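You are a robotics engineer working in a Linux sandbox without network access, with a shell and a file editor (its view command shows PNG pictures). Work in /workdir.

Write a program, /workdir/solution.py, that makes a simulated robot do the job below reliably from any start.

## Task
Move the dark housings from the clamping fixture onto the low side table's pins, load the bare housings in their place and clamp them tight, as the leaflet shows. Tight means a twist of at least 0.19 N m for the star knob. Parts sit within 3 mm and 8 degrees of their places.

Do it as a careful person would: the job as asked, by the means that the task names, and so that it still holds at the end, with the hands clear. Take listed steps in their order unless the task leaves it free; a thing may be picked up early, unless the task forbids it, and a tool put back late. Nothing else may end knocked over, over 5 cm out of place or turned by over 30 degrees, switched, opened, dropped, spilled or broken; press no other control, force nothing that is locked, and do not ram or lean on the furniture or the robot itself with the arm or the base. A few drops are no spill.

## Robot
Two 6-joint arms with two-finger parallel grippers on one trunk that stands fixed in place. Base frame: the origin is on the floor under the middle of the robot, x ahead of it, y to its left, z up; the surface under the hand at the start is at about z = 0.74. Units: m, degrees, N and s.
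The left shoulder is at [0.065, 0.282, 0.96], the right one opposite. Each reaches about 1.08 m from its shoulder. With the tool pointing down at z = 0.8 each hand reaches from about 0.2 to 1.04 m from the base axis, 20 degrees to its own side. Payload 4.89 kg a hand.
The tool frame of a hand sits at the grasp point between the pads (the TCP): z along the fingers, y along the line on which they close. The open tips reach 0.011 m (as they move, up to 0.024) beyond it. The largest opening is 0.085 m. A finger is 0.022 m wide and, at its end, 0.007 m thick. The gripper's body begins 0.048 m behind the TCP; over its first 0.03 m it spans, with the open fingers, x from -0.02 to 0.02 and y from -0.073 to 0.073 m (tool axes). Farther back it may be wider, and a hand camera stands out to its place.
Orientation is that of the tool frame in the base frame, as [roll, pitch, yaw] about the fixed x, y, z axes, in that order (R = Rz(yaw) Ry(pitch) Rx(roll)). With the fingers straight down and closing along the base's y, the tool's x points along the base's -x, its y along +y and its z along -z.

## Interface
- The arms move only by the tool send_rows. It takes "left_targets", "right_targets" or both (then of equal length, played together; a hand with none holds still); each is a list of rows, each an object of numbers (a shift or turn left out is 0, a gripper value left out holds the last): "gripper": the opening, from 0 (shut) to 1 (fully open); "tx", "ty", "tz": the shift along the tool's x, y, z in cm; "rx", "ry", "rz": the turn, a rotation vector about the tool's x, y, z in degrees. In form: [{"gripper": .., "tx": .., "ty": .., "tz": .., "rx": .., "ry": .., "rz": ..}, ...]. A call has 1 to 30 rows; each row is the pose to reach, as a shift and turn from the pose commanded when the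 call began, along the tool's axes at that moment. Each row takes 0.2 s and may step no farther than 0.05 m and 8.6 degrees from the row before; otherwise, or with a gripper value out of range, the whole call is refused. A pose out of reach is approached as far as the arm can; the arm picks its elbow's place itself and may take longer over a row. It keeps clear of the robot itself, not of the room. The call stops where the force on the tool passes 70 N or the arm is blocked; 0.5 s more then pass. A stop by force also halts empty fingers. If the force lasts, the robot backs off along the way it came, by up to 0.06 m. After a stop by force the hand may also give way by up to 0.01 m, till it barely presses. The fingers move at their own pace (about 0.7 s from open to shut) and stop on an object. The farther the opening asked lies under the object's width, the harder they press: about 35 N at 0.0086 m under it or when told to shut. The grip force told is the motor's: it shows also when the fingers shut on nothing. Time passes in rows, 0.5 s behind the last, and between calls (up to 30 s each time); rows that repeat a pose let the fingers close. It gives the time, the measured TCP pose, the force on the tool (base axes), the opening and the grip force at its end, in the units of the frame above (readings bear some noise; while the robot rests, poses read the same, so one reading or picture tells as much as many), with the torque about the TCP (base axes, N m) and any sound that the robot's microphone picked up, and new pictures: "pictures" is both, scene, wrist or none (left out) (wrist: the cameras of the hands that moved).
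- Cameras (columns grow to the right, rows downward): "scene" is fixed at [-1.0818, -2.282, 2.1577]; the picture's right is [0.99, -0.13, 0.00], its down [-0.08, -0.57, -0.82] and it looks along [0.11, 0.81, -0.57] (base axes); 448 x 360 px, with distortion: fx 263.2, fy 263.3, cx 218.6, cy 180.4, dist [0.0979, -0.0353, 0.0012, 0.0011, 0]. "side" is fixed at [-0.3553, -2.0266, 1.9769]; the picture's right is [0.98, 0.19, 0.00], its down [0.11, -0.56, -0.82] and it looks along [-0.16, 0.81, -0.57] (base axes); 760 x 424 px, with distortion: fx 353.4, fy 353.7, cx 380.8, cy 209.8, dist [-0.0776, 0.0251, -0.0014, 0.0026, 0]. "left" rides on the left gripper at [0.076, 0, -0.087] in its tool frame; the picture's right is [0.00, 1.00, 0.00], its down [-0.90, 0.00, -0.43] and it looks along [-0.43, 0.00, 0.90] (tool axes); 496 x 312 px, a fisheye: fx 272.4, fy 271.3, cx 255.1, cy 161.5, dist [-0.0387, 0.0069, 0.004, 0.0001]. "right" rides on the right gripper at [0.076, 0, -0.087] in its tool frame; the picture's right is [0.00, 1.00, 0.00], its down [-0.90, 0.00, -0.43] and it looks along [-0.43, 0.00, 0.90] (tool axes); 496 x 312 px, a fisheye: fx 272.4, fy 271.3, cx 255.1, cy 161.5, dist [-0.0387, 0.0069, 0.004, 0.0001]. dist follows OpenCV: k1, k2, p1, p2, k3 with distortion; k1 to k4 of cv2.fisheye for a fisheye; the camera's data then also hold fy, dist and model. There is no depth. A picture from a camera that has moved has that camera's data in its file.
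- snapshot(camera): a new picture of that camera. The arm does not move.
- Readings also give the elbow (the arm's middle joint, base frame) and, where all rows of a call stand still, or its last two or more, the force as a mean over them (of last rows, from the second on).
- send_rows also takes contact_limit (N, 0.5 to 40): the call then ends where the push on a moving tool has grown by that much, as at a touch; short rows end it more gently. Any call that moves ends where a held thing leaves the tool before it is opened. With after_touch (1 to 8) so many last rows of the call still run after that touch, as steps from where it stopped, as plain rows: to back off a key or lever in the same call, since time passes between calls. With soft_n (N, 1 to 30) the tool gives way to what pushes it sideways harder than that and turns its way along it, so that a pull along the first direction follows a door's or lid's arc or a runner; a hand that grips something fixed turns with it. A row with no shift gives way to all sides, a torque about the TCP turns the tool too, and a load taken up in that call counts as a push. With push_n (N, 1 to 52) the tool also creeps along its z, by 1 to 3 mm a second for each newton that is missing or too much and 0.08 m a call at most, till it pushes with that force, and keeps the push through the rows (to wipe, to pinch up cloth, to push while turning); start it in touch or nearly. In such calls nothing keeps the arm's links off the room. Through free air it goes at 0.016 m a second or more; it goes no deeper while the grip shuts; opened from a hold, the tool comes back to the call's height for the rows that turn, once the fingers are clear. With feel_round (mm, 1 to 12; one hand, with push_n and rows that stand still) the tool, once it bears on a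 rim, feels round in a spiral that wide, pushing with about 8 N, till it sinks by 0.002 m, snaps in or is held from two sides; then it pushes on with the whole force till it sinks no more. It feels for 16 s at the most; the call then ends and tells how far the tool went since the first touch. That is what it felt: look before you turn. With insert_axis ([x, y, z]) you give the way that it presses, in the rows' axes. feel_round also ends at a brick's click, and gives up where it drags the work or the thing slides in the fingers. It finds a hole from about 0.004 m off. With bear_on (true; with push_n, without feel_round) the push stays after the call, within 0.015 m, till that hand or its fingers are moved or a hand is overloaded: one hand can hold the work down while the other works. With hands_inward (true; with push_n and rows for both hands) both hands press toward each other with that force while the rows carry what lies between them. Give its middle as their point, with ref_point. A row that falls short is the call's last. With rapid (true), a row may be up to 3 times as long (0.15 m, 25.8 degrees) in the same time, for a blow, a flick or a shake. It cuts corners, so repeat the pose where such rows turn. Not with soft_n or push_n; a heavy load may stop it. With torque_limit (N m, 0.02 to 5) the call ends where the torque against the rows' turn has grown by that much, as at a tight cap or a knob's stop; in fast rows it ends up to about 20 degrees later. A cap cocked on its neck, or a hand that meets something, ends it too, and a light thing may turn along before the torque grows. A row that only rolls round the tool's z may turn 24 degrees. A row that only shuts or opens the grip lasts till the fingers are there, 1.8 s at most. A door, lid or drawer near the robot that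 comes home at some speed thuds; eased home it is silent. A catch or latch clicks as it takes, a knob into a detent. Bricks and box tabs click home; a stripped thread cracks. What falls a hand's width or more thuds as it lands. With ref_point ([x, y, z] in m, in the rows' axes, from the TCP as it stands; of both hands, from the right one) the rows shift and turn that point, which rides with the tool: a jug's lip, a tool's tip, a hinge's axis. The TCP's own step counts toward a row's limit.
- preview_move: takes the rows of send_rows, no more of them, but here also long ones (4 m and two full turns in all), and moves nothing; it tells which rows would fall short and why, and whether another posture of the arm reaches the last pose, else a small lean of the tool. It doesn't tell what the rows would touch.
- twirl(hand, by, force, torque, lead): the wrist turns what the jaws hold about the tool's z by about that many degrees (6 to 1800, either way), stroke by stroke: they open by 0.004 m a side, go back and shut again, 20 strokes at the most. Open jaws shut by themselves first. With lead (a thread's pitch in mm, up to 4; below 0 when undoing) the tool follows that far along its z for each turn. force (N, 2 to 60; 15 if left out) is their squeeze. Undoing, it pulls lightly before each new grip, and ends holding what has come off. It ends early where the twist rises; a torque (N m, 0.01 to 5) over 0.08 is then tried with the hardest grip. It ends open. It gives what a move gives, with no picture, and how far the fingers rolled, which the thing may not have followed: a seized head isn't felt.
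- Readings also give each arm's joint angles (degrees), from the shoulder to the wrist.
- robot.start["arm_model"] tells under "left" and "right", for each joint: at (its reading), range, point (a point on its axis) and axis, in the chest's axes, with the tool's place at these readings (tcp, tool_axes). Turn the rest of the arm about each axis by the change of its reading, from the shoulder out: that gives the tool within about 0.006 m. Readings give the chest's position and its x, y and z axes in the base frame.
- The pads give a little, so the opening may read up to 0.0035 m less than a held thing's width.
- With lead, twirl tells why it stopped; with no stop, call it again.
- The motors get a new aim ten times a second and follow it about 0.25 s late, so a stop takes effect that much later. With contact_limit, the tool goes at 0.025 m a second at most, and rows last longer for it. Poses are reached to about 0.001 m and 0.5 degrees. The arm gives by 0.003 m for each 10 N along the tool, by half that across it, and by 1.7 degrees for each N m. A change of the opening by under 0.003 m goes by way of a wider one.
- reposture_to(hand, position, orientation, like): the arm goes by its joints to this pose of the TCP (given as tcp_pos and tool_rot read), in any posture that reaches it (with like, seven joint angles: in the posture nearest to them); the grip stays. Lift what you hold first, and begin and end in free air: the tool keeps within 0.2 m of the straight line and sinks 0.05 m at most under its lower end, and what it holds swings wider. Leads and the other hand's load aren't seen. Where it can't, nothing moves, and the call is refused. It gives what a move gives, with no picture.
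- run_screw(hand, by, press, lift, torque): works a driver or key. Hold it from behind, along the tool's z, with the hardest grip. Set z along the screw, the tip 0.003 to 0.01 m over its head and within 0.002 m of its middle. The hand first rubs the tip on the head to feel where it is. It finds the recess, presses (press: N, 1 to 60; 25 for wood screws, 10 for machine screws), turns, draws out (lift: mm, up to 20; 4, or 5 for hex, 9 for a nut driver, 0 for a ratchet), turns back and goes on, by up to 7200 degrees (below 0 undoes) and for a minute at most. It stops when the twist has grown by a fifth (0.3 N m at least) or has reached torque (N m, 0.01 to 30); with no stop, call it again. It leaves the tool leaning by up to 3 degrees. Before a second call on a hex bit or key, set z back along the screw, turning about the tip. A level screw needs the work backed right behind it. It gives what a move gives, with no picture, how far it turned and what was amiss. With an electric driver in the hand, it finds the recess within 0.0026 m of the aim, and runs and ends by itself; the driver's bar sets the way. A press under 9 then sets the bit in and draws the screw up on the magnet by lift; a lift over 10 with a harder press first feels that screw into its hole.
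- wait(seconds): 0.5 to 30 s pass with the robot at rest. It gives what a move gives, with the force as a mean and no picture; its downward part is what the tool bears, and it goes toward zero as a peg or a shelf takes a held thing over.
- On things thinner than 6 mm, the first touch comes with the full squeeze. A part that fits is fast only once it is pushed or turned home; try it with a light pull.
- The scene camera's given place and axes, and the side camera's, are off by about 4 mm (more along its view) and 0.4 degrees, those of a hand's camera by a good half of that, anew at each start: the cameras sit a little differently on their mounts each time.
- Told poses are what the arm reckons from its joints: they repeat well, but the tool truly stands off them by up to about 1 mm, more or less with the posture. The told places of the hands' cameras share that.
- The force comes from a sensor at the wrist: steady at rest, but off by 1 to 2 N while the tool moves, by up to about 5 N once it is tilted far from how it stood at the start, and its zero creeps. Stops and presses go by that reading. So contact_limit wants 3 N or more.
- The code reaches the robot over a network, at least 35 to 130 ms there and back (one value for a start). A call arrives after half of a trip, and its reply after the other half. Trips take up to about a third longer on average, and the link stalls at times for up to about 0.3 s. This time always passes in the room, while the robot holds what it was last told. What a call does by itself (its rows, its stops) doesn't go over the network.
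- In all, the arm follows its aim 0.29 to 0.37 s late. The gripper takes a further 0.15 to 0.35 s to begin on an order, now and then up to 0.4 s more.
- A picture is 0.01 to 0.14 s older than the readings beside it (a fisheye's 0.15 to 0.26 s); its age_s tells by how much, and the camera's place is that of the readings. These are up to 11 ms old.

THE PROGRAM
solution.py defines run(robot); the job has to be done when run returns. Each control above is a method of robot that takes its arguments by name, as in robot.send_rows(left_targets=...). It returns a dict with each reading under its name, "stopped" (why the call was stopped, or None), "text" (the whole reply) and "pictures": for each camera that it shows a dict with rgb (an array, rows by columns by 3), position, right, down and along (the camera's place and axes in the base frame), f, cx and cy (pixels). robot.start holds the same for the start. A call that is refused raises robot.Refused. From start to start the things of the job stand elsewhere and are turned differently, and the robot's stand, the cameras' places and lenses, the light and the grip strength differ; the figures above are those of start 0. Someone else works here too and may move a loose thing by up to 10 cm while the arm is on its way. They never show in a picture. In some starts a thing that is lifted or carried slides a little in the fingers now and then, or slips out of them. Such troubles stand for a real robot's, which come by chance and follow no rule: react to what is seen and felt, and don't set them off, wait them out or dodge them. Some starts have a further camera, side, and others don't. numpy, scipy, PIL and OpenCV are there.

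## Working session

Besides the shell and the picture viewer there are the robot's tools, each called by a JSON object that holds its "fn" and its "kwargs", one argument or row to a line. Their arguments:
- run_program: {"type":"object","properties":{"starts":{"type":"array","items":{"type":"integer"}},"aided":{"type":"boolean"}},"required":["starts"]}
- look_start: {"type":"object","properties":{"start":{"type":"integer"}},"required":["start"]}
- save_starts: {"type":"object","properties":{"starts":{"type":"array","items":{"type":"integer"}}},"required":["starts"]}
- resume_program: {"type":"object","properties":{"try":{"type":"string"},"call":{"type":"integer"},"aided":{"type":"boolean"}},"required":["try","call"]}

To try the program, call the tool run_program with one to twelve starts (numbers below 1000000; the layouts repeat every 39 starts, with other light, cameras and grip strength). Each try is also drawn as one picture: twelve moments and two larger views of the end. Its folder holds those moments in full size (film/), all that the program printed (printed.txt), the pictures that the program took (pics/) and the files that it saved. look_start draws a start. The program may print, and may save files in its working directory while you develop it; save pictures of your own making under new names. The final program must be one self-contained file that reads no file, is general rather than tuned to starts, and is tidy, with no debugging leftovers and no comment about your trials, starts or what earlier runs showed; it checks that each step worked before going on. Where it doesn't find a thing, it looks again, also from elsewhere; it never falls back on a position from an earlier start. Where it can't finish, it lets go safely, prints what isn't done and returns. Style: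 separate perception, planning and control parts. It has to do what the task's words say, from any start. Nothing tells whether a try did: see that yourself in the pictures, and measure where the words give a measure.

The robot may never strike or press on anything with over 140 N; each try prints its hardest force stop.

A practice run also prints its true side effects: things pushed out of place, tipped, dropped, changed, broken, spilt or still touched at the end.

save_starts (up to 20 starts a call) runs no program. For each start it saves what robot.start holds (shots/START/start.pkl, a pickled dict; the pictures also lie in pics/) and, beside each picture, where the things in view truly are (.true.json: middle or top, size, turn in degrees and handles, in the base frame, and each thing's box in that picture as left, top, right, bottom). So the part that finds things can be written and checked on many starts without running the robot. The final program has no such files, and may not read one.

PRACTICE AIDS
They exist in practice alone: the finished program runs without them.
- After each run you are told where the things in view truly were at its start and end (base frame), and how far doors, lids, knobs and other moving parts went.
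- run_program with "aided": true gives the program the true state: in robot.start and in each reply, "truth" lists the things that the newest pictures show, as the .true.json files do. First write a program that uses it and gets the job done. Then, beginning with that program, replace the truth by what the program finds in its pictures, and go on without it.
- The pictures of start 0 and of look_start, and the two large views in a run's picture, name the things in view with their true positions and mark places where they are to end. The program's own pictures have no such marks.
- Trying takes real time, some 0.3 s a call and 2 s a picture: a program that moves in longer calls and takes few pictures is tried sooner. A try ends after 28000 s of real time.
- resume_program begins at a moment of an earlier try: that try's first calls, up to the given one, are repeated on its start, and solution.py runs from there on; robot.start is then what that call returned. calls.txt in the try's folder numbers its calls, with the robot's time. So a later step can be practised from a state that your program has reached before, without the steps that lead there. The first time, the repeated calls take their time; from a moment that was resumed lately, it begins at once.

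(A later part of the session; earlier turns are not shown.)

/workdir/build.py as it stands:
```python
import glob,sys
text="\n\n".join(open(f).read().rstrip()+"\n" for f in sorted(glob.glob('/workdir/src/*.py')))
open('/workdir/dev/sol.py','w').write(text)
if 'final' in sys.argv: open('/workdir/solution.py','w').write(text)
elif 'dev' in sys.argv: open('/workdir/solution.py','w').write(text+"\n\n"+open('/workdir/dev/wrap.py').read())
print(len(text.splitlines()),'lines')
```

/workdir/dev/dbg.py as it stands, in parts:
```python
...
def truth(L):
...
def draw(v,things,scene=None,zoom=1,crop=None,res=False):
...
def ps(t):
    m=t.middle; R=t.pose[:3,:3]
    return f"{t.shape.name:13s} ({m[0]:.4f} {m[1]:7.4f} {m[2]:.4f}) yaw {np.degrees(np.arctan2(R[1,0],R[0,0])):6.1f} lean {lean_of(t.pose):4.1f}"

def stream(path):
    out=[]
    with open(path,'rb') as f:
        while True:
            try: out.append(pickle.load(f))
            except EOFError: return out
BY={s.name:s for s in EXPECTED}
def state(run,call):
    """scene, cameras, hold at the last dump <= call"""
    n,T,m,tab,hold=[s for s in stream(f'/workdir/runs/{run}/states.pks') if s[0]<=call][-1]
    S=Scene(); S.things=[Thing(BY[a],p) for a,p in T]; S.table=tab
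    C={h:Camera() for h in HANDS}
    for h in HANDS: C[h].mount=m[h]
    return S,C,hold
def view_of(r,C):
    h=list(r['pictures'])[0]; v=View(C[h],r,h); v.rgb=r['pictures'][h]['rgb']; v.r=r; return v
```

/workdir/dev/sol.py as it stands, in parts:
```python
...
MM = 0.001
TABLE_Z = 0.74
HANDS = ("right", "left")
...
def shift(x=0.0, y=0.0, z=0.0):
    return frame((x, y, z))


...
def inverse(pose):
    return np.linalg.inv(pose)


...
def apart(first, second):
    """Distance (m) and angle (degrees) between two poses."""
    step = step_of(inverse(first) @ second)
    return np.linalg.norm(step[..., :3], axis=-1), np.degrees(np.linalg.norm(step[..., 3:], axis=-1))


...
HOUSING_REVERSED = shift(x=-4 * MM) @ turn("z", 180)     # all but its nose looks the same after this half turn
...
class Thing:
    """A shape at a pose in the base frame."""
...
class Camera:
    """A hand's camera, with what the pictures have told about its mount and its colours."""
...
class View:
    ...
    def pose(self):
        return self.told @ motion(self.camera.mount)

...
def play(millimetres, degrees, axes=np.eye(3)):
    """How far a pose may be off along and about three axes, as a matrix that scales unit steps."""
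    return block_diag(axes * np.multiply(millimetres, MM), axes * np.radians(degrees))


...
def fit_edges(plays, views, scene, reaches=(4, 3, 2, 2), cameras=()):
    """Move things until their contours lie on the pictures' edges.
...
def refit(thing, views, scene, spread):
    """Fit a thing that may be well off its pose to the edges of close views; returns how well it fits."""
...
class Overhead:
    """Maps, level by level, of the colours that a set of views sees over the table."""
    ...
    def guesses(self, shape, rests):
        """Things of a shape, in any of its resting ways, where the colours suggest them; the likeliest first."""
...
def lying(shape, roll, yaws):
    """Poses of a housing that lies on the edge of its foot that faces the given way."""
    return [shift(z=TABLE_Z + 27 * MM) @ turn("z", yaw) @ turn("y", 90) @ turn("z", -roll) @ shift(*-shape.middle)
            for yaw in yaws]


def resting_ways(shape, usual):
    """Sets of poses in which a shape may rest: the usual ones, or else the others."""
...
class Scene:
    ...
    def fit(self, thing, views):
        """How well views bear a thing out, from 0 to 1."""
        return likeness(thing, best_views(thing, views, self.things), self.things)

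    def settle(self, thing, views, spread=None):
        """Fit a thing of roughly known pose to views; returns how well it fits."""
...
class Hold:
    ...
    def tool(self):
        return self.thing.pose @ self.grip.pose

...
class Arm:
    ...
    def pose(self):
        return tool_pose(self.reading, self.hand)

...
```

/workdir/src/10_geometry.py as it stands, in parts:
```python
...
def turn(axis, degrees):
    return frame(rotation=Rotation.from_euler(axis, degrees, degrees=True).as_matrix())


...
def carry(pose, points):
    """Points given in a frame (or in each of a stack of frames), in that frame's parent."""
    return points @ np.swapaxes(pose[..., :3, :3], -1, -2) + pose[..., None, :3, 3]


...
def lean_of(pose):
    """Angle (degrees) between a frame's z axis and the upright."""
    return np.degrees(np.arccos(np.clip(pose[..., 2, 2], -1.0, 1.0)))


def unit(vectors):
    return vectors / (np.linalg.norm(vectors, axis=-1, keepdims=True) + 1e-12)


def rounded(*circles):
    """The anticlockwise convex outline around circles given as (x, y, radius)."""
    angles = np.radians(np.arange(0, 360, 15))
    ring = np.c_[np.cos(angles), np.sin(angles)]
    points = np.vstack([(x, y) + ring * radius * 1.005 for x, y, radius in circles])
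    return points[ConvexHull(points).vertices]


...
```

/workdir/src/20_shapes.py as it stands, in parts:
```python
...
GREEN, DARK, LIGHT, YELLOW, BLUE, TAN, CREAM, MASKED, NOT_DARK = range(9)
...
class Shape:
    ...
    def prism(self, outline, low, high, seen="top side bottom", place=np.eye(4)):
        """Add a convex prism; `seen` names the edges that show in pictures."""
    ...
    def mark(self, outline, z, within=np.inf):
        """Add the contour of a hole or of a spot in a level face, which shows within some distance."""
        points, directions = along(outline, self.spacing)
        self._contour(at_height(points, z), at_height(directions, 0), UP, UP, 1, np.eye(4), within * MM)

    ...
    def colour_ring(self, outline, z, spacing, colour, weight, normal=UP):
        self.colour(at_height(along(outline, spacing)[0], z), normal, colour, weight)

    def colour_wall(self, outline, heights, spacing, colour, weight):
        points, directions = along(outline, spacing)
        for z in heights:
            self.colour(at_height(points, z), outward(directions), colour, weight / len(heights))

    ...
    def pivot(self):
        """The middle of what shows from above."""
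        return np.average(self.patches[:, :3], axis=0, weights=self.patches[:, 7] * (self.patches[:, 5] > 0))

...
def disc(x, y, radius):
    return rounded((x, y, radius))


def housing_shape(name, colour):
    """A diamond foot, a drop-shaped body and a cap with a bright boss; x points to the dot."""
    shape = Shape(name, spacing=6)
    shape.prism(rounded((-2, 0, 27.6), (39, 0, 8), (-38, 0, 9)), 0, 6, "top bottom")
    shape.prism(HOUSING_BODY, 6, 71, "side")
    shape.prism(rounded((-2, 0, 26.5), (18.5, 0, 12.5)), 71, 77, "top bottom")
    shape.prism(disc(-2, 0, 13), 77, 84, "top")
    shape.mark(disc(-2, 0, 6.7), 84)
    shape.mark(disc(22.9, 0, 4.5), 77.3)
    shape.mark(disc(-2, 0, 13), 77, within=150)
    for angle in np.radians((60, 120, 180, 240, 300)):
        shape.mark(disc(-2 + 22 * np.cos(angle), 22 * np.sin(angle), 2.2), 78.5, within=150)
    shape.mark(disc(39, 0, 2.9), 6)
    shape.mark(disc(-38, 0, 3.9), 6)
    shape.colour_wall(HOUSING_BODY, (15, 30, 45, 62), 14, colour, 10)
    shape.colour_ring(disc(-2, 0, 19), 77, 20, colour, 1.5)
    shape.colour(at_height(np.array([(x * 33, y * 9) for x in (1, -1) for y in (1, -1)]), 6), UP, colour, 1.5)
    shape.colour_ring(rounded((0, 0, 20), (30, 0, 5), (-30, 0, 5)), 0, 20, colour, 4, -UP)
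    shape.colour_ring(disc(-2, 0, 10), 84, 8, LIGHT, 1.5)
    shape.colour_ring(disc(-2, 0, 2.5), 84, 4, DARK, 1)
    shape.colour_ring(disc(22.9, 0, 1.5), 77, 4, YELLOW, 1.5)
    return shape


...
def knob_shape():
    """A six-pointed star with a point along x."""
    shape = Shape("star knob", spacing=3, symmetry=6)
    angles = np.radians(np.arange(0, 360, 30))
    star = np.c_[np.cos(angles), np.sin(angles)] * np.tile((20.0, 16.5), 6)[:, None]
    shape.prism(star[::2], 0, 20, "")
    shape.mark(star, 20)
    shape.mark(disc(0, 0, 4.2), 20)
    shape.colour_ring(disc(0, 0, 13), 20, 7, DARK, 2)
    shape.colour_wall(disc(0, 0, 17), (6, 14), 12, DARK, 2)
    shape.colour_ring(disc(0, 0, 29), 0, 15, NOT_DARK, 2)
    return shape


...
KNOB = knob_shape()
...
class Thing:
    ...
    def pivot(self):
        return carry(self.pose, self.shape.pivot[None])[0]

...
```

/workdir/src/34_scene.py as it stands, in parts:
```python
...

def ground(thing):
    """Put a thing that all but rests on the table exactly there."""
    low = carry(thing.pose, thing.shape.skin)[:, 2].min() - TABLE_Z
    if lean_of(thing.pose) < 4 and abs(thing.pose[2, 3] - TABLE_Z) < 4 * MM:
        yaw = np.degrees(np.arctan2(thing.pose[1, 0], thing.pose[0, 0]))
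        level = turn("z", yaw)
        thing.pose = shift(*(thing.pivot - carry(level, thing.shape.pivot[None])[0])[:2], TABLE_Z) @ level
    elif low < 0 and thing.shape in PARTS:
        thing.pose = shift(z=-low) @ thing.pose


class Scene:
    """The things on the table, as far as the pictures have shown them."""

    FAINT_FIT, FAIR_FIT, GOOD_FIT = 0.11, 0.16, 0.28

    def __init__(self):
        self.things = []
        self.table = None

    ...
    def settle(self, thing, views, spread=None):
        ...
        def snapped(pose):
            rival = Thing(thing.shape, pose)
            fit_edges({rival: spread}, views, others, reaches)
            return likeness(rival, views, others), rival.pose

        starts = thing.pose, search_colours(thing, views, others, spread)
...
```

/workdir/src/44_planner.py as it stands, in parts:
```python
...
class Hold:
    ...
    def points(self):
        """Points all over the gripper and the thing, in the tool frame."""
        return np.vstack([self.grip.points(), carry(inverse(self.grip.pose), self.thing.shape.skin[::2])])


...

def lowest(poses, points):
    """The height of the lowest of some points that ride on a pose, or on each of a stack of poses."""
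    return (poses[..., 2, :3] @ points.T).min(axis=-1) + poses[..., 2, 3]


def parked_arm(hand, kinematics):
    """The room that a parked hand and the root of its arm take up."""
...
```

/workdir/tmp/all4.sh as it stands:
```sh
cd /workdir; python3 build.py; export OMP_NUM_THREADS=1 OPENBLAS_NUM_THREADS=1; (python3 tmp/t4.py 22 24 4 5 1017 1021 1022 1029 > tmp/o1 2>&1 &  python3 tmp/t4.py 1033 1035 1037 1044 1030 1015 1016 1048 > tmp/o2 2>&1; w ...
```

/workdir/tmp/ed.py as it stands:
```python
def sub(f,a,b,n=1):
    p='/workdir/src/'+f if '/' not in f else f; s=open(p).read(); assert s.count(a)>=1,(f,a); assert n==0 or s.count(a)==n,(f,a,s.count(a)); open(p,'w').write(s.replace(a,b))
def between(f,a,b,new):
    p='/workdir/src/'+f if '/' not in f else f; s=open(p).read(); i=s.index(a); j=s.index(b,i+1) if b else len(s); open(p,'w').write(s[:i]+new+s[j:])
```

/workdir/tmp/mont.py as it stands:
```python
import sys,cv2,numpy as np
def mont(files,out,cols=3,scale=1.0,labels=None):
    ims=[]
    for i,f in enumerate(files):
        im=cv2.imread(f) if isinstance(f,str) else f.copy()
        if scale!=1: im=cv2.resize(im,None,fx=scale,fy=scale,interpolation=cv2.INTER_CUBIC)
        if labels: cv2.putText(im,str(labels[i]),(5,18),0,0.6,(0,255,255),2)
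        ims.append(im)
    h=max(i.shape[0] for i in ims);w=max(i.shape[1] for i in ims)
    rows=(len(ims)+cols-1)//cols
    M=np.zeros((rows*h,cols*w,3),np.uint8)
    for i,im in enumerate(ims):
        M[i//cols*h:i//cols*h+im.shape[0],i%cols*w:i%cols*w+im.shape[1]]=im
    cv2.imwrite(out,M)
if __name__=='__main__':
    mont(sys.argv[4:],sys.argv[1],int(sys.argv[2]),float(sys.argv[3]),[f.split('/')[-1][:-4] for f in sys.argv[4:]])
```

```bash
cd /workdir; cat > tmp/t24.py <<'E'
import sys,re; sys.path+=['/workdir/dev']
from dbg import *
ims=[]
for run,ev,n in (('019_start2003',113,123),('019_start2006',67,79),('019_start2007',151,165),('019_start2008',186,196),('019_start2003',224,235)):
    L=stream(f'/workdir/runs/{run}/log.pks'); S,C,hold=state(run,ev); V=[view_of(r,C) for r in L[ev:n] if r['pictures']][-3:]; T=truth([v.r for v in V])
    sh=BY[hold[1]]; x=[x for x in T if sh.name in x['name'] and x['tilt']>80 and not any(np.linalg.norm(t.middle-x['centre'])<.015 for t in S.things)][0]
    print(run,x['centre'],x['yaw'])
    best=[]
    for roll in (61,-61,121,-121):
        for rest in lying(sh,roll,np.arange(0,360,1)):
            if abs((np.degrees(np.arctan2(rest[1,0],rest[0,0]))-x['yaw']+180)%360-180)<.5:
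                g=Thing(sh,shift(*x['centre'][:2])@rest); f0=S.fit(g,V); fit_edges({g:play((2,2,1),(2,2,2))},V,S.things); best.append((S.fit(g,V),roll,g.pose)); print('   true-start roll',roll,f'{f0:.2f} {best[-1][0]:.2f}',ps(g))
    g=Thing(sh,max(best,key=lambda b:b[0])[2])
    ims+=[draw(v,[g],S.things,zoom=3,crop=(g.middle,160)) for v in V]
    O=Overhead(V)
    for k,rests in enumerate(resting_ways(sh,False)[1:]):
        for q in itertools.islice(filter(S._can_rest,O.guesses(sh,rests)),3):
            if np.linalg.norm(q.middle-x['centre'])<.05:
                a=apart(q.pose,g.pose)[1]; d=np.linalg.norm(q.middle-g.middle)*1e3; f=S.settle(q,V); print(f'   set {k} start d {d:.0f} a {a:.0f} -> {f:.2f} d {np.linalg.norm(q.middle-g.middle)*1e3:.0f} a {apart(q.pose,g.pose)[1]:.0f}')
mont(ims,'/workdir/tmp/a.png',6)
E
python3 tmp/t24.py
```

```text
019_start2003 [0.413, -0.377, 0.766] 101.0
   true-start roll 61 0.18 0.22 dark housing  (0.4123 -0.3762 0.7676) yaw  100.6 lean 89.3
   true-start roll -61 0.34 0.38 dark housing  (0.4134 -0.3763 0.7676) yaw  100.4 lean 89.9
   true-start roll 121 0.11 0.15 dark housing  (0.4122 -0.3769 0.7683) yaw  100.4 lean 89.7
   true-start roll -121 0.15 0.16 dark housing  (0.4136 -0.3762 0.7685) yaw  101.9 lean 89.0
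   set 0 start d 2 a 121 -> 0.18 d 2 a 121
   set 1 start d 9 a 178 -> 0.33 d 7 a 179
   set 2 start d 2 a 5 -> 0.37 d 1 a 2
   set 3 start d 9 a 175 -> 0.32 d 11 a 179
   set 4 start d 2 a 179 -> 0.36 d 3 a 3
   set 5 start d 14 a 180 -> 0.29 d 11 a 178
   set 6 start d 2 a 61 -> 0.20 d 6 a 89
   set 7 start d 9 a 176 -> 0.38 d 9 a 174
019_start2006 [0.853, -0.387, 0.766] -98.0
   true-start roll 61 0.52 0.59 dark housing  (0.8536 -0.3866 0.7671) yaw  -97.6 lean 90.2
   true-start roll -61 0.25 0.30 dark housing  (0.8528 -0.3862 0.7667) yaw  -97.1 lean 91.5
   true-start roll 121 0.21 0.23 dark housing  (0.8528 -0.3869 0.7677) yaw  -96.9 lean 89.8
   true-start roll -121 0.16 0.20 dark housing  (0.8529 -0.3869 0.7671) yaw  -98.7 lean 93.2
   set 0 start d 4 a 7 -> 0.49 d 2 a 6
   set 1 start d 4 a 8 -> 0.57 d 1 a 2
   set 2 start d 12 a 122 -> 0.23 d 8 a 121
   set 3 start d 7 a 122 -> 0.29 d 9 a 94
   set 4 start d 7 a 61 -> 0.30 d 8 a 97
   set 5 start d 7 a 61 -> 0.22 d 7 a 74
   set 5 start d 49 a 148 -> 0.06 d 52 a 154
   set 6 start d 9 a 180 -> 0.29 d 8 a 177
   set 7 start d 4 a 178 -> 0.52 d 4 a 174
   set 7 start d 29 a 180 -> 0.10 d 27 a 161
019_start2007 [0.577, -0.612, 0.767] -22.0
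   true-start roll 61 0.31 0.38 dark housing  (0.5787 -0.6127 0.7668) yaw  -22.1 lean 90.0
   true-start roll -61 0.16 0.21 dark housing  (0.5781 -0.6134 0.7670) yaw  -23.3 lean 89.3
   true-start roll 121 0.28 0.30 dark housing  (0.5775 -0.6127 0.7672) yaw  -23.5 lean 90.4
   true-start roll -121 0.14 0.15 dark housing  (0.5773 -0.6129 0.7671) yaw  -21.3 lean 88.7
   set 0 start d 3 a 7 -> 0.35 d 2 a 4
   set 1 start d 4 a 173 -> 0.31 d 8 a 179
   set 2 start d 3 a 124 -> 0.34 d 3 a 135
   set 3 start d 4 a 176 -> 0.17 d 6 a 177
   set 4 start d 3 a 59 -> 0.28 d 1 a 56
   set 5 start d 4 a 174 -> 0.28 d 12 a 174
   set 6 start d 3 a 176 -> 0.30 d 5 a 177
   set 7 start d 24 a 178 -> 0.12 d 23 a 125
019_start2008 [0.475, 0.026, 0.766] -179.0
   true-start roll 61 0.08 0.09 bare housing  (0.4738  0.0258 0.7659) yaw -178.6 lean 89.3
   true-start roll -61 0.29 0.31 bare housing  (0.4740  0.0258 0.7659) yaw -179.1 lean 90.5
   true-start roll 121 0.07 0.09 bare housing  (0.4737  0.0259 0.7670) yaw -176.7 lean 90.3
   true-start roll -121 0.13 0.16 bare housing  (0.4736  0.0262 0.7670) yaw -177.8 lean 90.7
   set 0 start d 7 a 122 -> 0.25 d 14 a 154
   set 1 start d 2 a 173 -> 0.15 d 1 a 180
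   set 2 start d 4 a 1 -> 0.28 d 8 a 3
   set 3 start d 8 a 164 -> 0.09 d 6 a 177
   set 4 start d 7 a 179 -> 0.30 d 3 a 175
   set 6 start d 7 a 62 -> 0.29 d 7 a 175
   set 7 start d 2 a 166 -> 0.24 d 1 a 174
019_start2003 [0.59, 0.067, 0.766] 40.0
   true-start roll 61 0.14 0.16 bare housing  (0.5906  0.0679 0.7665) yaw   39.2 lean 89.8
   true-start roll -61 0.31 0.35 bare housing  (0.5902  0.0679 0.7670) yaw   40.1 lean 91.5
   true-start roll 121 0.13 0.14 bare housing  (0.5910  0.0679 0.7666) yaw   38.6 lean 90.4
   true-start roll -121 0.12 0.13 bare housing  (0.5910  0.0678 0.7665) yaw   37.9 lean 89.5
   set 0 start d 9 a 176 -> 0.22 d 9 a 178
   set 1 start d 2 a 121 -> 0.13 d 3 a 110
   set 2 start d 12 a 171 -> 0.18 d 21 a 178
   set 3 start d 2 a 6 -> 0.34 d 1 a 2
   set 4 start d 12 a 178 -> 0.20 d 15 a 164
   set 5 start d 6 a 179 -> 0.25 d 4 a 5
   set 6 start d 6 a 176 -> 0.22 d 16 a 164
   set 7 start d 2 a 62 -> 0.18 d 3 a 112
   set 7 start d 36 a 101 -> 0.13 d 37 a 135
```

View /workdir/tmp/a.png

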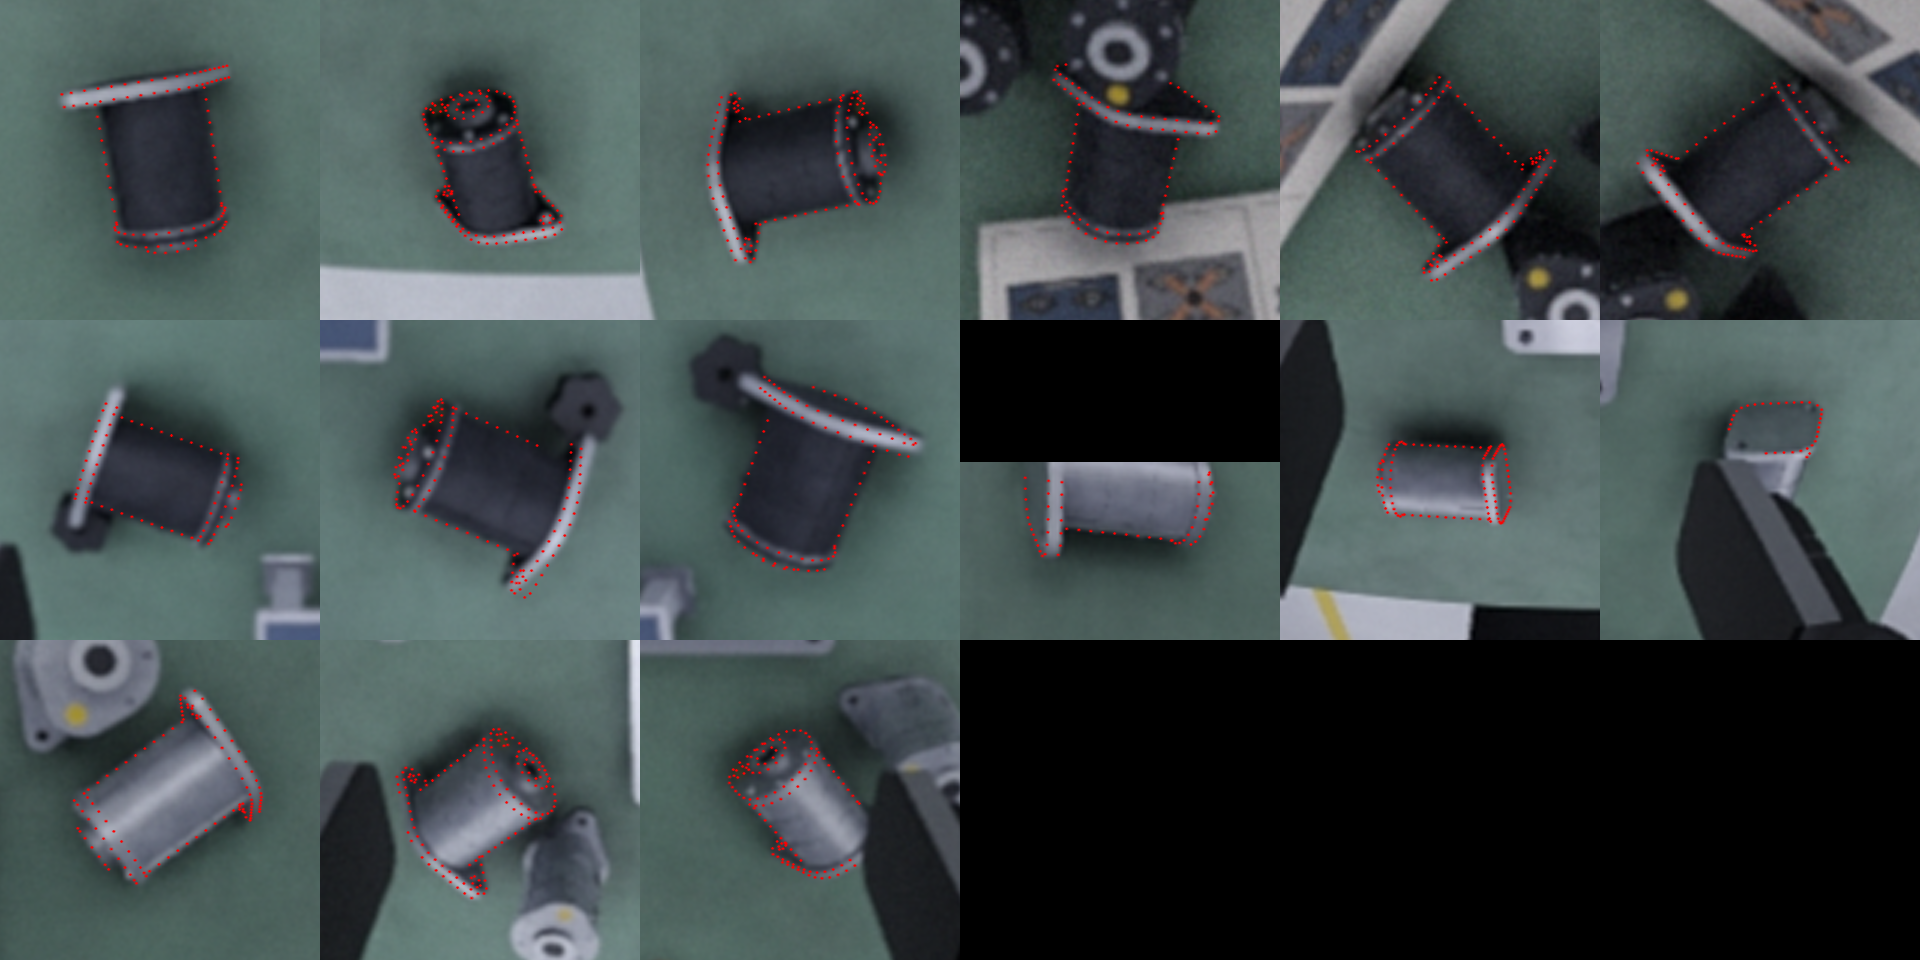

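```bash
cd /workdir; python3 - <<'E'
import sys; sys.path+=['/workdir/tmp']
from ed import *
low='''def lowest(poses, points):
    """The height of the lowest of some points that ride on a pose, or on each of a stack of poses."""
    return (poses[..., 2, :3] @ points.T).min(axis=-1) + poses[..., 2, 3]


'''
sub('44_planner.py',low,'')
sub('10_geometry.py','def unit(',low+'def unit(')
sub('34_scene.py','''            fit_edges({rival: spread}, views, others, reaches)
            return likeness''','''            fit_edges({rival: spread}, views, others, reaches)
            rival.pose = raised_to(rival, TABLE_Z - 2.5 * MM)
            return likeness''')
between('34_scene.py','def ground(thing)','class Scene','''def raised_to(thing, height):
    """A thing's pose, raised as far as it takes for no part of it to lie under a height."""
    return shift(z=max(height - lowest(thing.pose, thing.shape.skin), 0.0)) @ thing.pose


def ground(thing):
    """Put a thing that all but rests on the table exactly there."""
    if lean_of(thing.pose) < 4 and abs(thing.pose[2, 3] - TABLE_Z) < 4 * MM:
        level = turn("z", np.degrees(np.arctan2(thing.pose[1, 0], thing.pose[0, 0])))
        thing.pose = shift(*(thing.pivot - carry(level, thing.shape.pivot[None])[0])[:2], TABLE_Z) @ level
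    else:
        thing.pose = raised_to(thing, TABLE_Z)


''')
sub('20_shapes.py','''    shape.prism(rounded((-2, 0, 27.6), (39, 0, 8), (-38, 0, 9)), 0, 6, "top bottom")
''','''    foot = rounded((-2, 0, 27.6), (39, 0, 8), (-38, 0, 9))
    shape.prism(foot, 0, 6, "top bottom")
''')
sub('20_shapes.py','''    shape.colour_ring(disc(-2, 0, 19), 77, 20, colour, 1.5)
''','''    shape.colour_wall(foot, (3,), 12, LIGHT, 3)
    shape.colour_ring(disc(-2, 0, 19), 77, 20, colour, 1.5)
''')
E
python3 build.py; python3 tmp/t24.py | cut -c1-70 | grep -v "set . start d [2-9][0-9]"; bash tmp/all4.sh
```

```text
1840 lines
019_start2003 [0.413, -0.377, 0.766] 101.0
   true-start roll 61 0.13 0.15 dark housing  (0.4123 -0.3762 0.7676) 
   true-start roll -61 0.36 0.40 dark housing  (0.4134 -0.3763 0.7676)
   true-start roll 121 0.08 0.11 dark housing  (0.4122 -0.3769 0.7683)
   true-start roll -121 0.15 0.16 dark housing  (0.4136 -0.3762 0.7685
   set 0 start d 4 a 121 -> 0.17 d 3 a 47
   set 1 start d 9 a 178 -> 0.24 d 7 a 179
   set 2 start d 2 a 5 -> 0.40 d 1 a 2
   set 3 start d 9 a 175 -> 0.18 d 6 a 179
   set 4 start d 2 a 179 -> 0.39 d 2 a 3
   set 5 start d 14 a 180 -> 0.16 d 12 a 179
   set 6 start d 4 a 61 -> 0.14 d 2 a 130
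   set 7 start d 9 a 176 -> 0.25 d 8 a 179
019_start2006 [0.853, -0.387, 0.766] -98.0
   true-start roll 61 0.50 0.56 dark housing  (0.8536 -0.3866 0.7671) 
   true-start roll -61 0.20 0.23 dark housing  (0.8528 -0.3862 0.7667)
   true-start roll 121 0.19 0.21 dark housing  (0.8528 -0.3869 0.7677)
   true-start roll -121 0.13 0.17 dark housing  (0.8529 -0.3869 0.7671
   set 0 start d 4 a 7 -> 0.57 d 1 a 1
   set 1 start d 4 a 8 -> 0.56 d 0 a 1
   set 2 start d 2 a 122 -> 0.23 d 1 a 123
   set 3 start d 7 a 122 -> 0.13 d 7 a 119
   set 4 start d 4 a 61 -> 0.33 d 6 a 93
   set 5 start d 4 a 61 -> 0.32 d 6 a 91
   set 6 start d 2 a 178 -> 0.57 d 0 a 1
   set 7 start d 4 a 178 -> 0.57 d 0 a 1
019_start2007 [0.577, -0.612, 0.767] -22.0
   true-start roll 61 0.32 0.37 dark housing  (0.5787 -0.6127 0.7668) 
   true-start roll -61 0.11 0.14 dark housing  (0.5781 -0.6134 0.7670)
   true-start roll 121 0.29 0.31 dark housing  (0.5775 -0.6127 0.7672)
   true-start roll -121 0.09 0.11 dark housing  (0.5773 -0.6129 0.7671
   set 0 start d 3 a 7 -> 0.40 d 0 a 9
   set 1 start d 8 a 172 -> 0.18 d 8 a 177
   set 2 start d 3 a 124 -> 0.38 d 2 a 143
   set 3 start d 8 a 177 -> 0.21 d 7 a 180
   set 4 start d 3 a 59 -> 0.40 d 2 a 139
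   set 6 start d 3 a 176 -> 0.41 d 2 a 156
019_start2008 [0.475, 0.026, 0.766] -179.0
   true-start roll 61 0.06 0.07 bare housing  (0.4738  0.0258 0.7659) 
   true-start roll -61 0.29 0.33 bare housing  (0.4740  0.0258 0.7659)
   true-start roll 121 0.05 0.06 bare housing  (0.4737  0.0259 0.7670)
   true-start roll -121 0.12 0.15 bare housing  (0.4736  0.0262 0.7670
   set 0 start d 7 a 122 -> 0.12 d 10 a 151
   set 1 start d 6 a 173 -> 0.12 d 7 a 176
   set 2 start d 4 a 1 -> 0.28 d 5 a 5
   set 3 start d 11 a 164 -> 0.09 d 7 a 180
   set 4 start d 7 a 178 -> 0.34 d 2 a 1
   set 5 start d 8 a 179 -> 0.06 d 10 a 179
   set 6 start d 7 a 62 -> 0.16 d 10 a 9
   set 7 start d 6 a 166 -> 0.10 d 7 a 173
019_start2003 [0.59, 0.067, 0.766] 40.0
   true-start roll 61 0.13 0.15 bare housing  (0.5906  0.0679 0.7665) 
   true-start roll -61 0.32 0.36 bare housing  (0.5902  0.0679 0.7670)
   true-start roll 121 0.12 0.13 bare housing  (0.5910  0.0679 0.7666)
   true-start roll -121 0.11 0.13 bare housing  (0.5910  0.0678 0.7665
   set 0 start d 9 a 176 -> 0.20 d 9 a 178
   set 2 start d 19 a 141 -> 0.09 d 19 a 143
   set 3 start d 2 a 6 -> 0.34 d 1 a 2
   set 4 start d 12 a 178 -> 0.14 d 16 a 164
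   set 5 start d 2 a 179 -> 0.34 d 1 a 3
   set 6 start d 6 a 176 -> 0.20 d 8 a 179
1840 lines
22 21.0s n=13 final min (0.48, 'dark housing') bias [ 0.8 -0.1 -0. ]  []
24 22.2s n=13 final min (0.49, 'bare housing') bias [ 1.3  0.  -0.1]  []
4 18.8s n=13 final min (0.4, 'bare housing') bias [ 0.6  0.6 -0.1]  []
5 30.1s n=13 final min (0.42, 'dark housing') bias [0.1 1.2 0.1] dark housing d=2.4 dyaw=-1 lean=94/91 fit=0.49 []
1017 12.0s n=13 final min (0.48, 'dark housing') bias [ 1.2 -1.2 -0.1]  []
1021 14.3s n=13 final min (0.46, 'dark housing') bias [-0.   1.2 -0. ]  []
1022 18.5s n=13 final min (0.44, 'dark housing') bias [ 0.9  0.3 -0.1]  []
1029 18.3s n=13 final min (0.41, 'bare housing') bias [1.  0.6 0.1]  []
1033 14.9s n=13 final min (0.47, 'bare housing') bias [0.9 0.6 0. ]  []
1035 17.5s n=13 final min (0.4, 'dark housing') bias [ 0.6 -0.9 -0. ]  []
1037 27.1s n=13 final min (0.41, 'dark housing') bias [-0.6  0.9  0.1]  []
1044 16.1s n=13 final min (0.48, 'dark housing') bias [-1.1  0.9 -0. ]  []
1030 11.7s n=13 final min (0.45, 'bare housing') bias [-1.5  1.2 -0.1]  []
1015 12.8s n=13 final min (0.41, 'dark housing') bias [-1.  -0.7 -0.1]  []
1016 24.5s n=13 final min (0.45, 'dark housing') bias [ 0.3 -0.3 -0.3]  []
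1048 12.8s n=13 final min (0.42, 'dark housing') bias [ 0.1 -0.9 -0.1]  []
```

```bash
cd /workdir
sed -n '/^class Scene/,$p' src/34_scene.py; export OMP_NUM_THREADS=1 OPENBLAS_NUM_THREADS=1; (python3 tmp/t23.py '019_start200[2-7]' > tmp/o1 2>&1 & python3 tmp/t23.py '019_start200[89]' '019_start201*' 015_start4 >tmp/o2 2>&1; wait); cat tmp/o1 tmp/o2 | cut -c1-220
```

```text
class Scene:
    """The things on the table, as far as the pictures have shown them."""

    FAINT_FIT, FAIR_FIT, GOOD_FIT = 0.11, 0.16, 0.28

    def __init__(self):
        self.things = []
        self.table = None

    def all(self, shape):
        return [thing for thing in self.things if thing.shape is shape]

    def others(self, thing):
        return [other for other in self.things if other is not thing]

    def lacks(self, shape):
        return EXPECTED[shape] - len(self.all(shape))

    def missing(self):
        return [shape for shape in EXPECTED if self.lacks(shape)]

    def margin_on_table(self, place):
        """How far a place lies inside the table's edge."""
        return depth_in(self.table, place)

    def fit(self, thing, views):
        """How well views bear a thing out, from 0 to 1."""
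        return likeness(thing, best_views(thing, views, self.things), self.things)

    def settle(self, thing, views, spread=None):
        """Fit a thing of roughly known pose to views; returns how well it fits."""
        spread = usual_play(thing.shape) if spread is None else spread
        views, others = best_views(thing, views, self.things), self.others(thing)
        reaches = (9, 6, 4, 3, 2) if thing.shape is LEAFLET else (4, 3, 2, 2)

        def snapped(pose):
            rival = Thing(thing.shape, pose)
            fit_edges({rival: spread}, views, others, reaches)
            rival.pose = raised_to(rival, TABLE_Z - 2.5 * MM)
            return likeness(rival, views, others), rival.pose

        starts = thing.pose, search_colours(thing, views, others, spread)
        fit, thing.pose = max(map(snapped, starts), key=itemgetter(0))
        if thing.shape in HOUSINGS:
            reversed_fit, reversed_pose = snapped(thing.pose @ HOUSING_REVERSED)
            if reversed_fit > 1.1 * fit:
                fit, thing.pose = reversed_fit, reversed_pose
        return fit

    def survey(self, views, calibrate=False):
        """Drop the things that the views contradict and look for all that are missing."""
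        cameras = list(dict.fromkeys(view.camera for view in views)) if calibrate else []
        for thing in [thing for thing in self._shown(views, self.things) if not self._fixed(thing)]:
            if not self._borne_out(thing, views):
                self.things.remove(thing)
        for least in (self.FAIR_FIT, self.GOOD_FIT):
            known = list(self.things)
            for kinds in (STATIONS, PARTS):
                overhead = Overhead(views)
                if self.table is None:
                    self.table = overhead.table_outline()
                for usual in (True, False):
                    self._look_for(kinds, usual, overhead, least)
                free = [thing for thing in self._shown(views, self.things) if calibrate or thing not in known]
                if free:
                    plays = {thing: usual_play(thing.shape) for thing in free}
                    fit_edges(plays, views, self.things, (5, 4, 3, 2, 2), cameras)
            self.things = [thing for thing in self.things if thing in known or self.fit(thing, views) > self.GOOD_FIT]
            if not self.missing():
                break
        for thing in self.things:
            ground(thing)

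    def _fixed(self, thing):
        """Whether a thing isn't to be doubted: a bench's fitting, or a seated part that another may cover."""
        covers = [other for other in self.things if np.linalg.norm((other.middle - thing.middle)[:2]) < 0.1
                  and other.middle[2] > thing.middle[2] + 10 * MM and other.shape in PARTS]
        return thing.shape in (FIXTURE, SIDE_TABLE) or thing.seated and bool(covers or self.missing())

    def _borne_out(self, thing, views):
        """Whether views show a thing at its pose or close by; a seated part gets the benefit of a doubt."""
        before, fit = thing.pose, self.fit(thing, views)
        if fit > self.GOOD_FIT or self.settle(thing, views) > self.GOOD_FIT:
            return True
        thing.pose = before
        return thing.seated and fit > self.FAINT_FIT

    def _shown(self, views, things):
        """Those of some things that the views show well from close by."""
        def close(thing):
            return [view for view in views if np.linalg.norm(view.pose[:3, 3] - thing.middle) < 0.56]

        return [thing for thing in things if exposure(thing, close(thing), self.things) > 0.25]

    def _look_for(self, kinds, usual, overhead, least):
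        def possible(guess):
            return self._can_rest(guess) and exposure(guess, overhead.views, self.things) > 0.2

        guesses = [guess for shape in kinds if self.lacks(shape) for rests in resting_ways(shape, usual)
                   for guess in itertools.islice(filter(possible, overhead.guesses(shape, rests)), self.lacks(shape) + 2)]
        fits = {guess: self.settle(guess, overhead.views) for guess in guesses}
        for guess in sorted(guesses, key=fits.get, reverse=True):
            if fits[guess] > least and self.lacks(guess.shape) and possible(guess):
                self.things.append(guess)

    def _can_rest(self, guess):
        """Whether a guess lies over the table, on it or on one of the things, and inside none of them."""
        skin = carry(guess.pose, guess.shape.skin[::3])
        core = 0.75 * skin + 0.25 * guess.middle
        return (self.margin_on_table(guess.middle) > (-0.1 if guess.shape in STATIONS else 0.0)
                and min([skin[:, 2].min() - TABLE_Z] + [thing.distance(skin).min() for thing in self.things]) < 10 * MM
                and all(np.mean(thing.distance(core) < -2 * MM) < 0.1 for thing in self.things))
2002 203 215 5s bare housing -> ['bare housing fit 0.44 ex 0.65 d 2 dyaw 1 lean 93/91'] missing [] 
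2002 322 334 0s spider -> ['spider fit 0.76 ex 2.74 d 1 dyaw -0 lean 0/0'] missing [] 
2003 113 123 4s dark housing -> ['dark housing fit 0.40 ex 0.71 d 2 dyaw -0 lean 90/91'] missing [] 
2003 224 235 5s bare housing -> ['bare housing fit 0.34 ex 0.68 d 2 dyaw 1 lean 92/91'] missing [] 
2003 397 410 1s spider -> ['spider fit 0.65 ex 2.57 d 1 dyaw -0 lean 1/0'] missing [] 
2004 167 179 6s dark housing -> [] missing ['dark housing'] [('small dark housing', [0.507, -0.955, 0.026], 91)]
2005 94 104 4s dark housing -> [] missing ['dark housing'] [('small dark housing', [0.209, -0.35, 0.766], 91)]
2005 191 201 0s star knob -> ['star knob fit 0.77 ex 1.78 d 2 dyaw -0 lean 0/0'] missing [] [('small dark housing', [0.209, -0.35, 0.766], 91)]
2006 67 79 4s dark housing -> ['dark housing fit 0.49 ex 0.58 d 1 dyaw 0 lean 90/91'] missing [] 
2006 650 662 0s spider -> ['spider fit 0.76 ex 2.76 d 1 dyaw -0 lean 6/6'] missing [] 
2006 704 716 0s star knob -> ['star knob fit 0.68 ex 1.80 d 1 dyaw -1 lean 0/0'] missing [] 
2007 123 134 3s dark housing -> ['dark housing fit 0.57 ex 0.36 d 1 dyaw -1 lean 92/91'] missing [] 
2007 151 165 4s dark housing -> ['star knob fit 0.55 ex 1.54 d 1 dyaw -1 lean 0/0', 'dark housing fit 0.39 ex 0.64 d 3 dyaw 180 lean 92/91'] missing [] 
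2008 186 196 5s bare housing -> ['bare housing fit 0.26 ex 0.35 d 2 dyaw -1 lean 91/91'] missing [] 
2009 260 273 1s bare housing -> ['bare housing fit 0.57 ex 0.85 d 1 dyaw 1 lean 10/10'] missing [] 
2009 323 335 1s spider -> ['spider fit 0.71 ex 2.68 d 2 dyaw 1 lean 6/7'] missing [] 
2010 200 210 5s bare housing -> ['bare housing fit 0.42 ex 0.56 d 2 dyaw -0 lean 91/91'] missing [] 
2010 364 376 0s spider -> ['spider fit 0.82 ex 2.74 d 2 dyaw 0 lean 0/0'] missing [] 
2010 419 432 2s star knob -> [] missing ['star knob'] [('star knob', [0.582, -0.256, 0.869], 0)]
2012 197 209 1s dark housing -> ['dark housing fit 0.52 ex 0.89 d 2 dyaw 1 lean 0/0'] missing [] 
2012 369 381 0s spider -> ['spider fit 0.75 ex 2.75 d 1 dyaw 0 lean 0/0'] missing [] 
2012 424 436 2s star knob -> [] missing ['star knob'] [('star knob', [0.682, -0.445, 0.757], 90)]
2013 118 130 4s dark housing -> ['dark housing fit 0.45 ex 0.75 d 2 dyaw -1 lean 89/91'] missing [] 
2013 395 407 0s spider -> ['spider fit 0.54 ex 2.45 d 10 dyaw -0 lean 2/178'] missing [] 
2013 452 464 1s star knob -> ['star knob fit 0.30 ex 0.26 d 145 dyaw -27 lean 0/90'] missing [] [('star knob', [0.58, -0.321, 0.771], 90)]
2014 119 131 5s dark housing -> [] missing ['dark housing'] [('small dark housing', [0.883, 0.056, 0.766], 91)]
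4 429 441 0s spider -> ['spider fit 0.79 ex 2.68 d 1 dyaw -0 lean 0/0'] missing [] 
```

```bash
cd /workdir; cat > tmp/t25.py <<'E'
# knob fits on recorded close views: at pick, in hand, on the stud
import sys,re,glob,os; sys.path+=['/workdir/dev']
from dbg import *
out={'table':[], 'hand':[], 'stud':[]}
for p in sorted(glob.glob('/workdir/runs/016_*'))[:9]:
    run=os.path.basename(p); L=stream(p+'/log.pks'); D=open(p+'/dev.txt').read().splitlines(); knob=False
    for line in D:
        m=re.match(r'\[(\d+) ',line)
        if not m: continue
        n=int(m[1])
        if 'PICK' in line: knob='knob' in line
        if not knob or not L[n-1]['pictures'] or not('confirm' in line or '  grip' in line): continue
        S,C,hold=state(run,n); v=view_of(L[n-1],C); T=[x for x in truth([v.r]) if 'knob' in x['name']]
        if not T: continue
        x=T[0]
        if 'confirm' in line:
            S.things=[t for t in S.things if t.shape is not KNOB]
            g=Thing(KNOB,shift(*x['centre'])@shift(.001,-.001,-.010)@turn('z',x['yaw']+32)); S.things.append(g); S.settle(g,[v],play((3,3,1.5),(2,2,4))); f=S.fit(g,[v]); k='table' if x['centre'][2]<.8 else 'stud'
        else:
            g=Thing(KNOB,v.tool@inverse(hold[2])); f=refit(g,[v],[],play((4,.7,6),(.8,7,5),v.tool[:3,:3])); k='hand'
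        out[k].append((f,*((g.middle-x['centre'])*1e3),abs(lean_of(g.pose)-x['tilt'])))
for k,a in out.items():
    a=np.array(a); print(k,len(a),'fit min/med',a[:,0].min().round(2),np.median(a[:,0]).round(2),'err rms',np.sqrt((a[:,1:]**2).mean(0)).round(2),'max',np.abs(a[:,1:]).max(0).round(1))
E
export OMP_NUM_THREADS=1 OPENBLAS_NUM_THREADS=1; python3 tmp/t25.py; cp src/20_shapes.py tmp/20_shapes.bak; python3 - <<'E'
import sys; sys.path+=['/workdir/tmp']
from ed import *
sub('20_shapes.py','''    shape.prism(star[::2], 0, 20, "")
    shape.mark(star, 20)
''','''    shape.prism(star, 0, 20)
''')
E
python3 build.py; python3 tmp/t25.py
```

```text
table 14 fit min/med 0.61 0.67 err rms [1.25 0.78 0.41 0.48] max [2.4 1.3 0.7 0.8]
hand 22 fit min/med 0.52 0.62 err rms [1.23 1.01 0.79 0.8 ] max [2.4 1.8 1.6 1.9]
stud 45 fit min/med 0.32 0.49 err rms [1.13 0.82 0.5  0.65] max [2.1 1.7 1.1 2.1]
1839 lines
table 14 fit min/med 0.48 0.65 err rms [1.2  0.88 0.2  1.24] max [2.3 1.6 0.3 1.7]
hand 22 fit min/med 0.45 0.51 err rms [1.39 1.56 1.35 1.76] max [4.3 4.3 2.9 3.8]
stud 45 fit min/med 0.3 0.51 err rms [1.2  0.89 0.55 1.4 ] max [2.5 1.6 1.4 2.6]
```

```bash
cd /workdir; cat > tmp/t26.py <<'E'
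import sys,re,glob,os; sys.path+=['/workdir/dev']
from dbg import *
c=[]
for p in ['/workdir/runs/019_start2012','/workdir/runs/019_start2013','/workdir/runs/019_start2005','/workdir/runs/019_start2007']:
    L=stream(p+'/log.pks'); C={h:Camera() for h in HANDS}; cc=[]
    for r in L[1:]:
        if not r['pictures']: continue
        T=[x for x in truth([r]) if 'knob' in x['name']]
        if not T: continue
        x=T[0]; h=list(r['pictures'])[0]; e=np.array(r['pictures'][h]['position'])-x['centre']; d=np.linalg.norm(e)
        if d<(.42 if x['tilt']>45 else .3) and (x['tilt']>45 or e[2]/d<.75): cc.append((d,r,x))
    cc.sort(key=lambda a:a[0]); 
    for d,r,x in cc[:5]:
        v=view_of(r,C); c.append(cv2.resize(draw(v,[],zoom=3,crop=(np.array(x['centre']),int(28/d))),(300,300)))
mont([np.uint8(255*(i/255.)**.6) for i in c],'/workdir/tmp/a.png',5)
E
python3 tmp/t26.py
```

```text
(no output)
```

View /workdir/tmp/a.png

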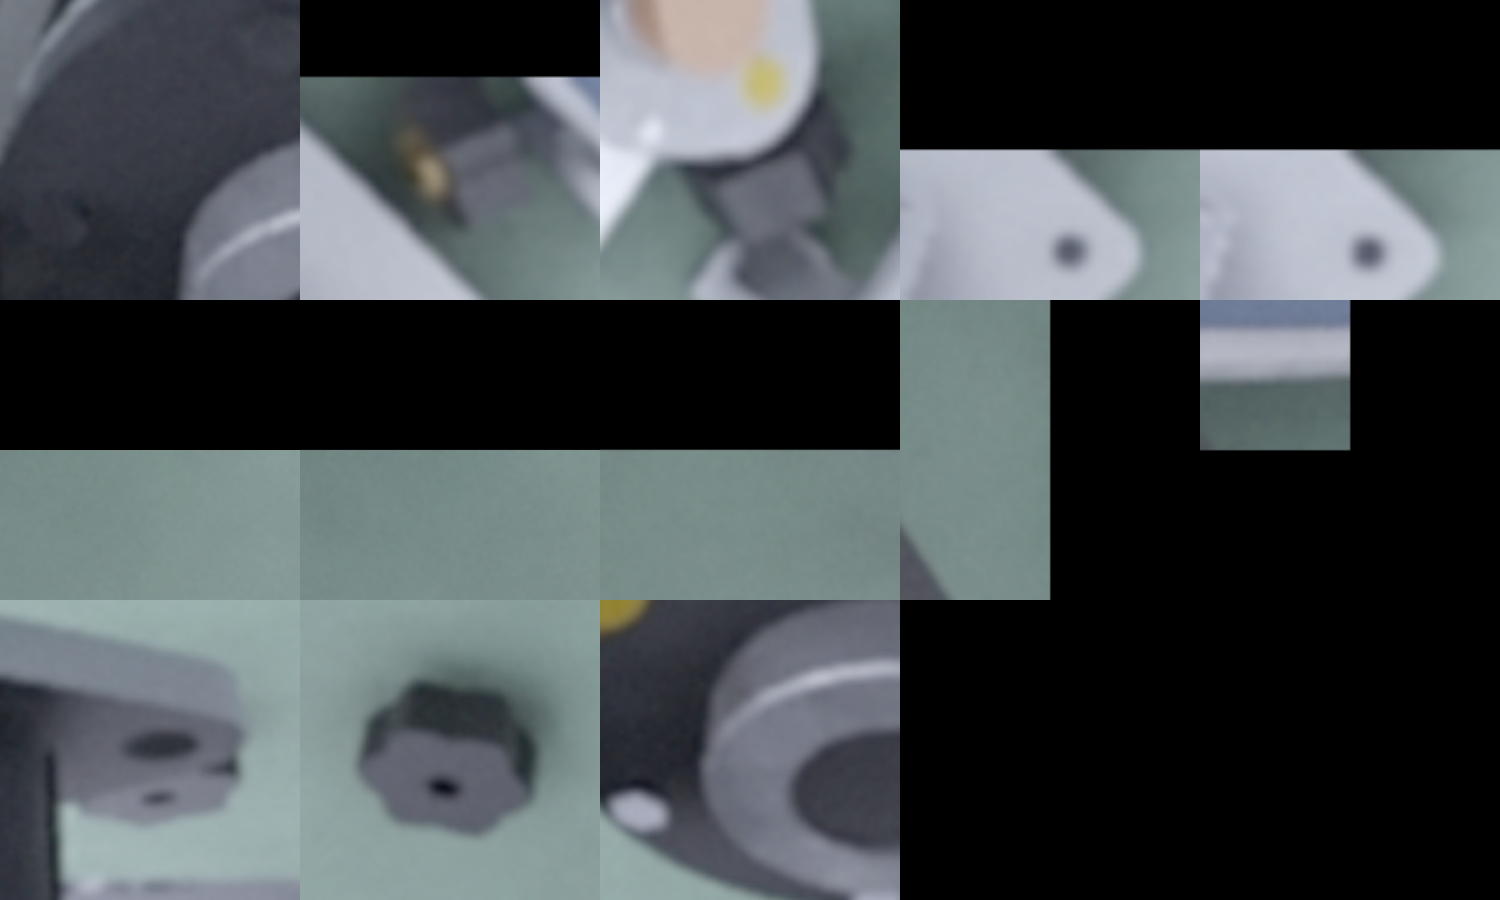

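```bash
cd /workdir; export OMP_NUM_THREADS=1 OPENBLAS_NUM_THREADS=1; cp tmp/20_shapes.bak src/20_shapes.py; for z in 3 4 5 6; do cp tmp/20_shapes.bak src/20_shapes.py; python3 - <<E
import sys; sys.path+=['/workdir/tmp']
from ed import *
sub('20_shapes.py','''    shape.prism(star[::2], 0, 20, "")
    shape.mark(star, 20)
''','''    shape.prism(star, $z, 20)
    shape.prism(disc(0, 0, 9), 0, $z, "")
''')
E
python3 build.py >/dev/null; echo z $z; python3 tmp/t25.py; done;  cp tmp/20_shapes.bak src/20_shapes.py
```

```text
z 3
table 14 fit min/med 0.61 0.7 err rms [1.32 0.72 0.5  0.46] max [2.5 1.3 0.7 0.8]
hand 22 fit min/med 0.57 0.63 err rms [1.05 1.05 0.39 0.95] max [1.6 2.  0.8 1.9]
stud 45 fit min/med 0.3 0.53 err rms [1.15 0.83 0.46 0.87] max [2.1 1.6 1.1 2.1]
z 4
table 14 fit min/med 0.61 0.7 err rms [1.39 0.67 0.7  0.27] max [2.5 1.1 0.9 0.5]
hand 22 fit min/med 0.59 0.64 err rms [1.22 0.96 0.65 0.56] max [1.9 1.9 1.1 1. ]
stud 45 fit min/med 0.31 0.53 err rms [1.13 0.8  0.53 0.74] max [2.2 1.6 1.2 2.1]
z 5
table 14 fit min/med 0.59 0.69 err rms [1.45 0.65 0.86 0.38] max [2.6 1.1 1.2 0.7]
hand 22 fit min/med 0.58 0.63 err rms [1.53 1.07 1.26 0.4 ] max [2.5 2.  2.  0.8]
stud 45 fit min/med 0.32 0.53 err rms [1.1  0.82 0.68 0.52] max [2.3 1.8 1.4 1.2]
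z 6
table 14 fit min/med 0.57 0.68 err rms [1.49 0.66 0.96 0.45] max [2.6 1.1 1.3 0.7]
hand 22 fit min/med 0.54 0.59 err rms [1.88 1.32 1.87 0.55] max [2.9 2.6 3.2 1. ]
stud 45 fit min/med 0.32 0.52 err rms [1.08 0.83 0.79 0.56] max [2.4 1.7 1.6 1.7]
```

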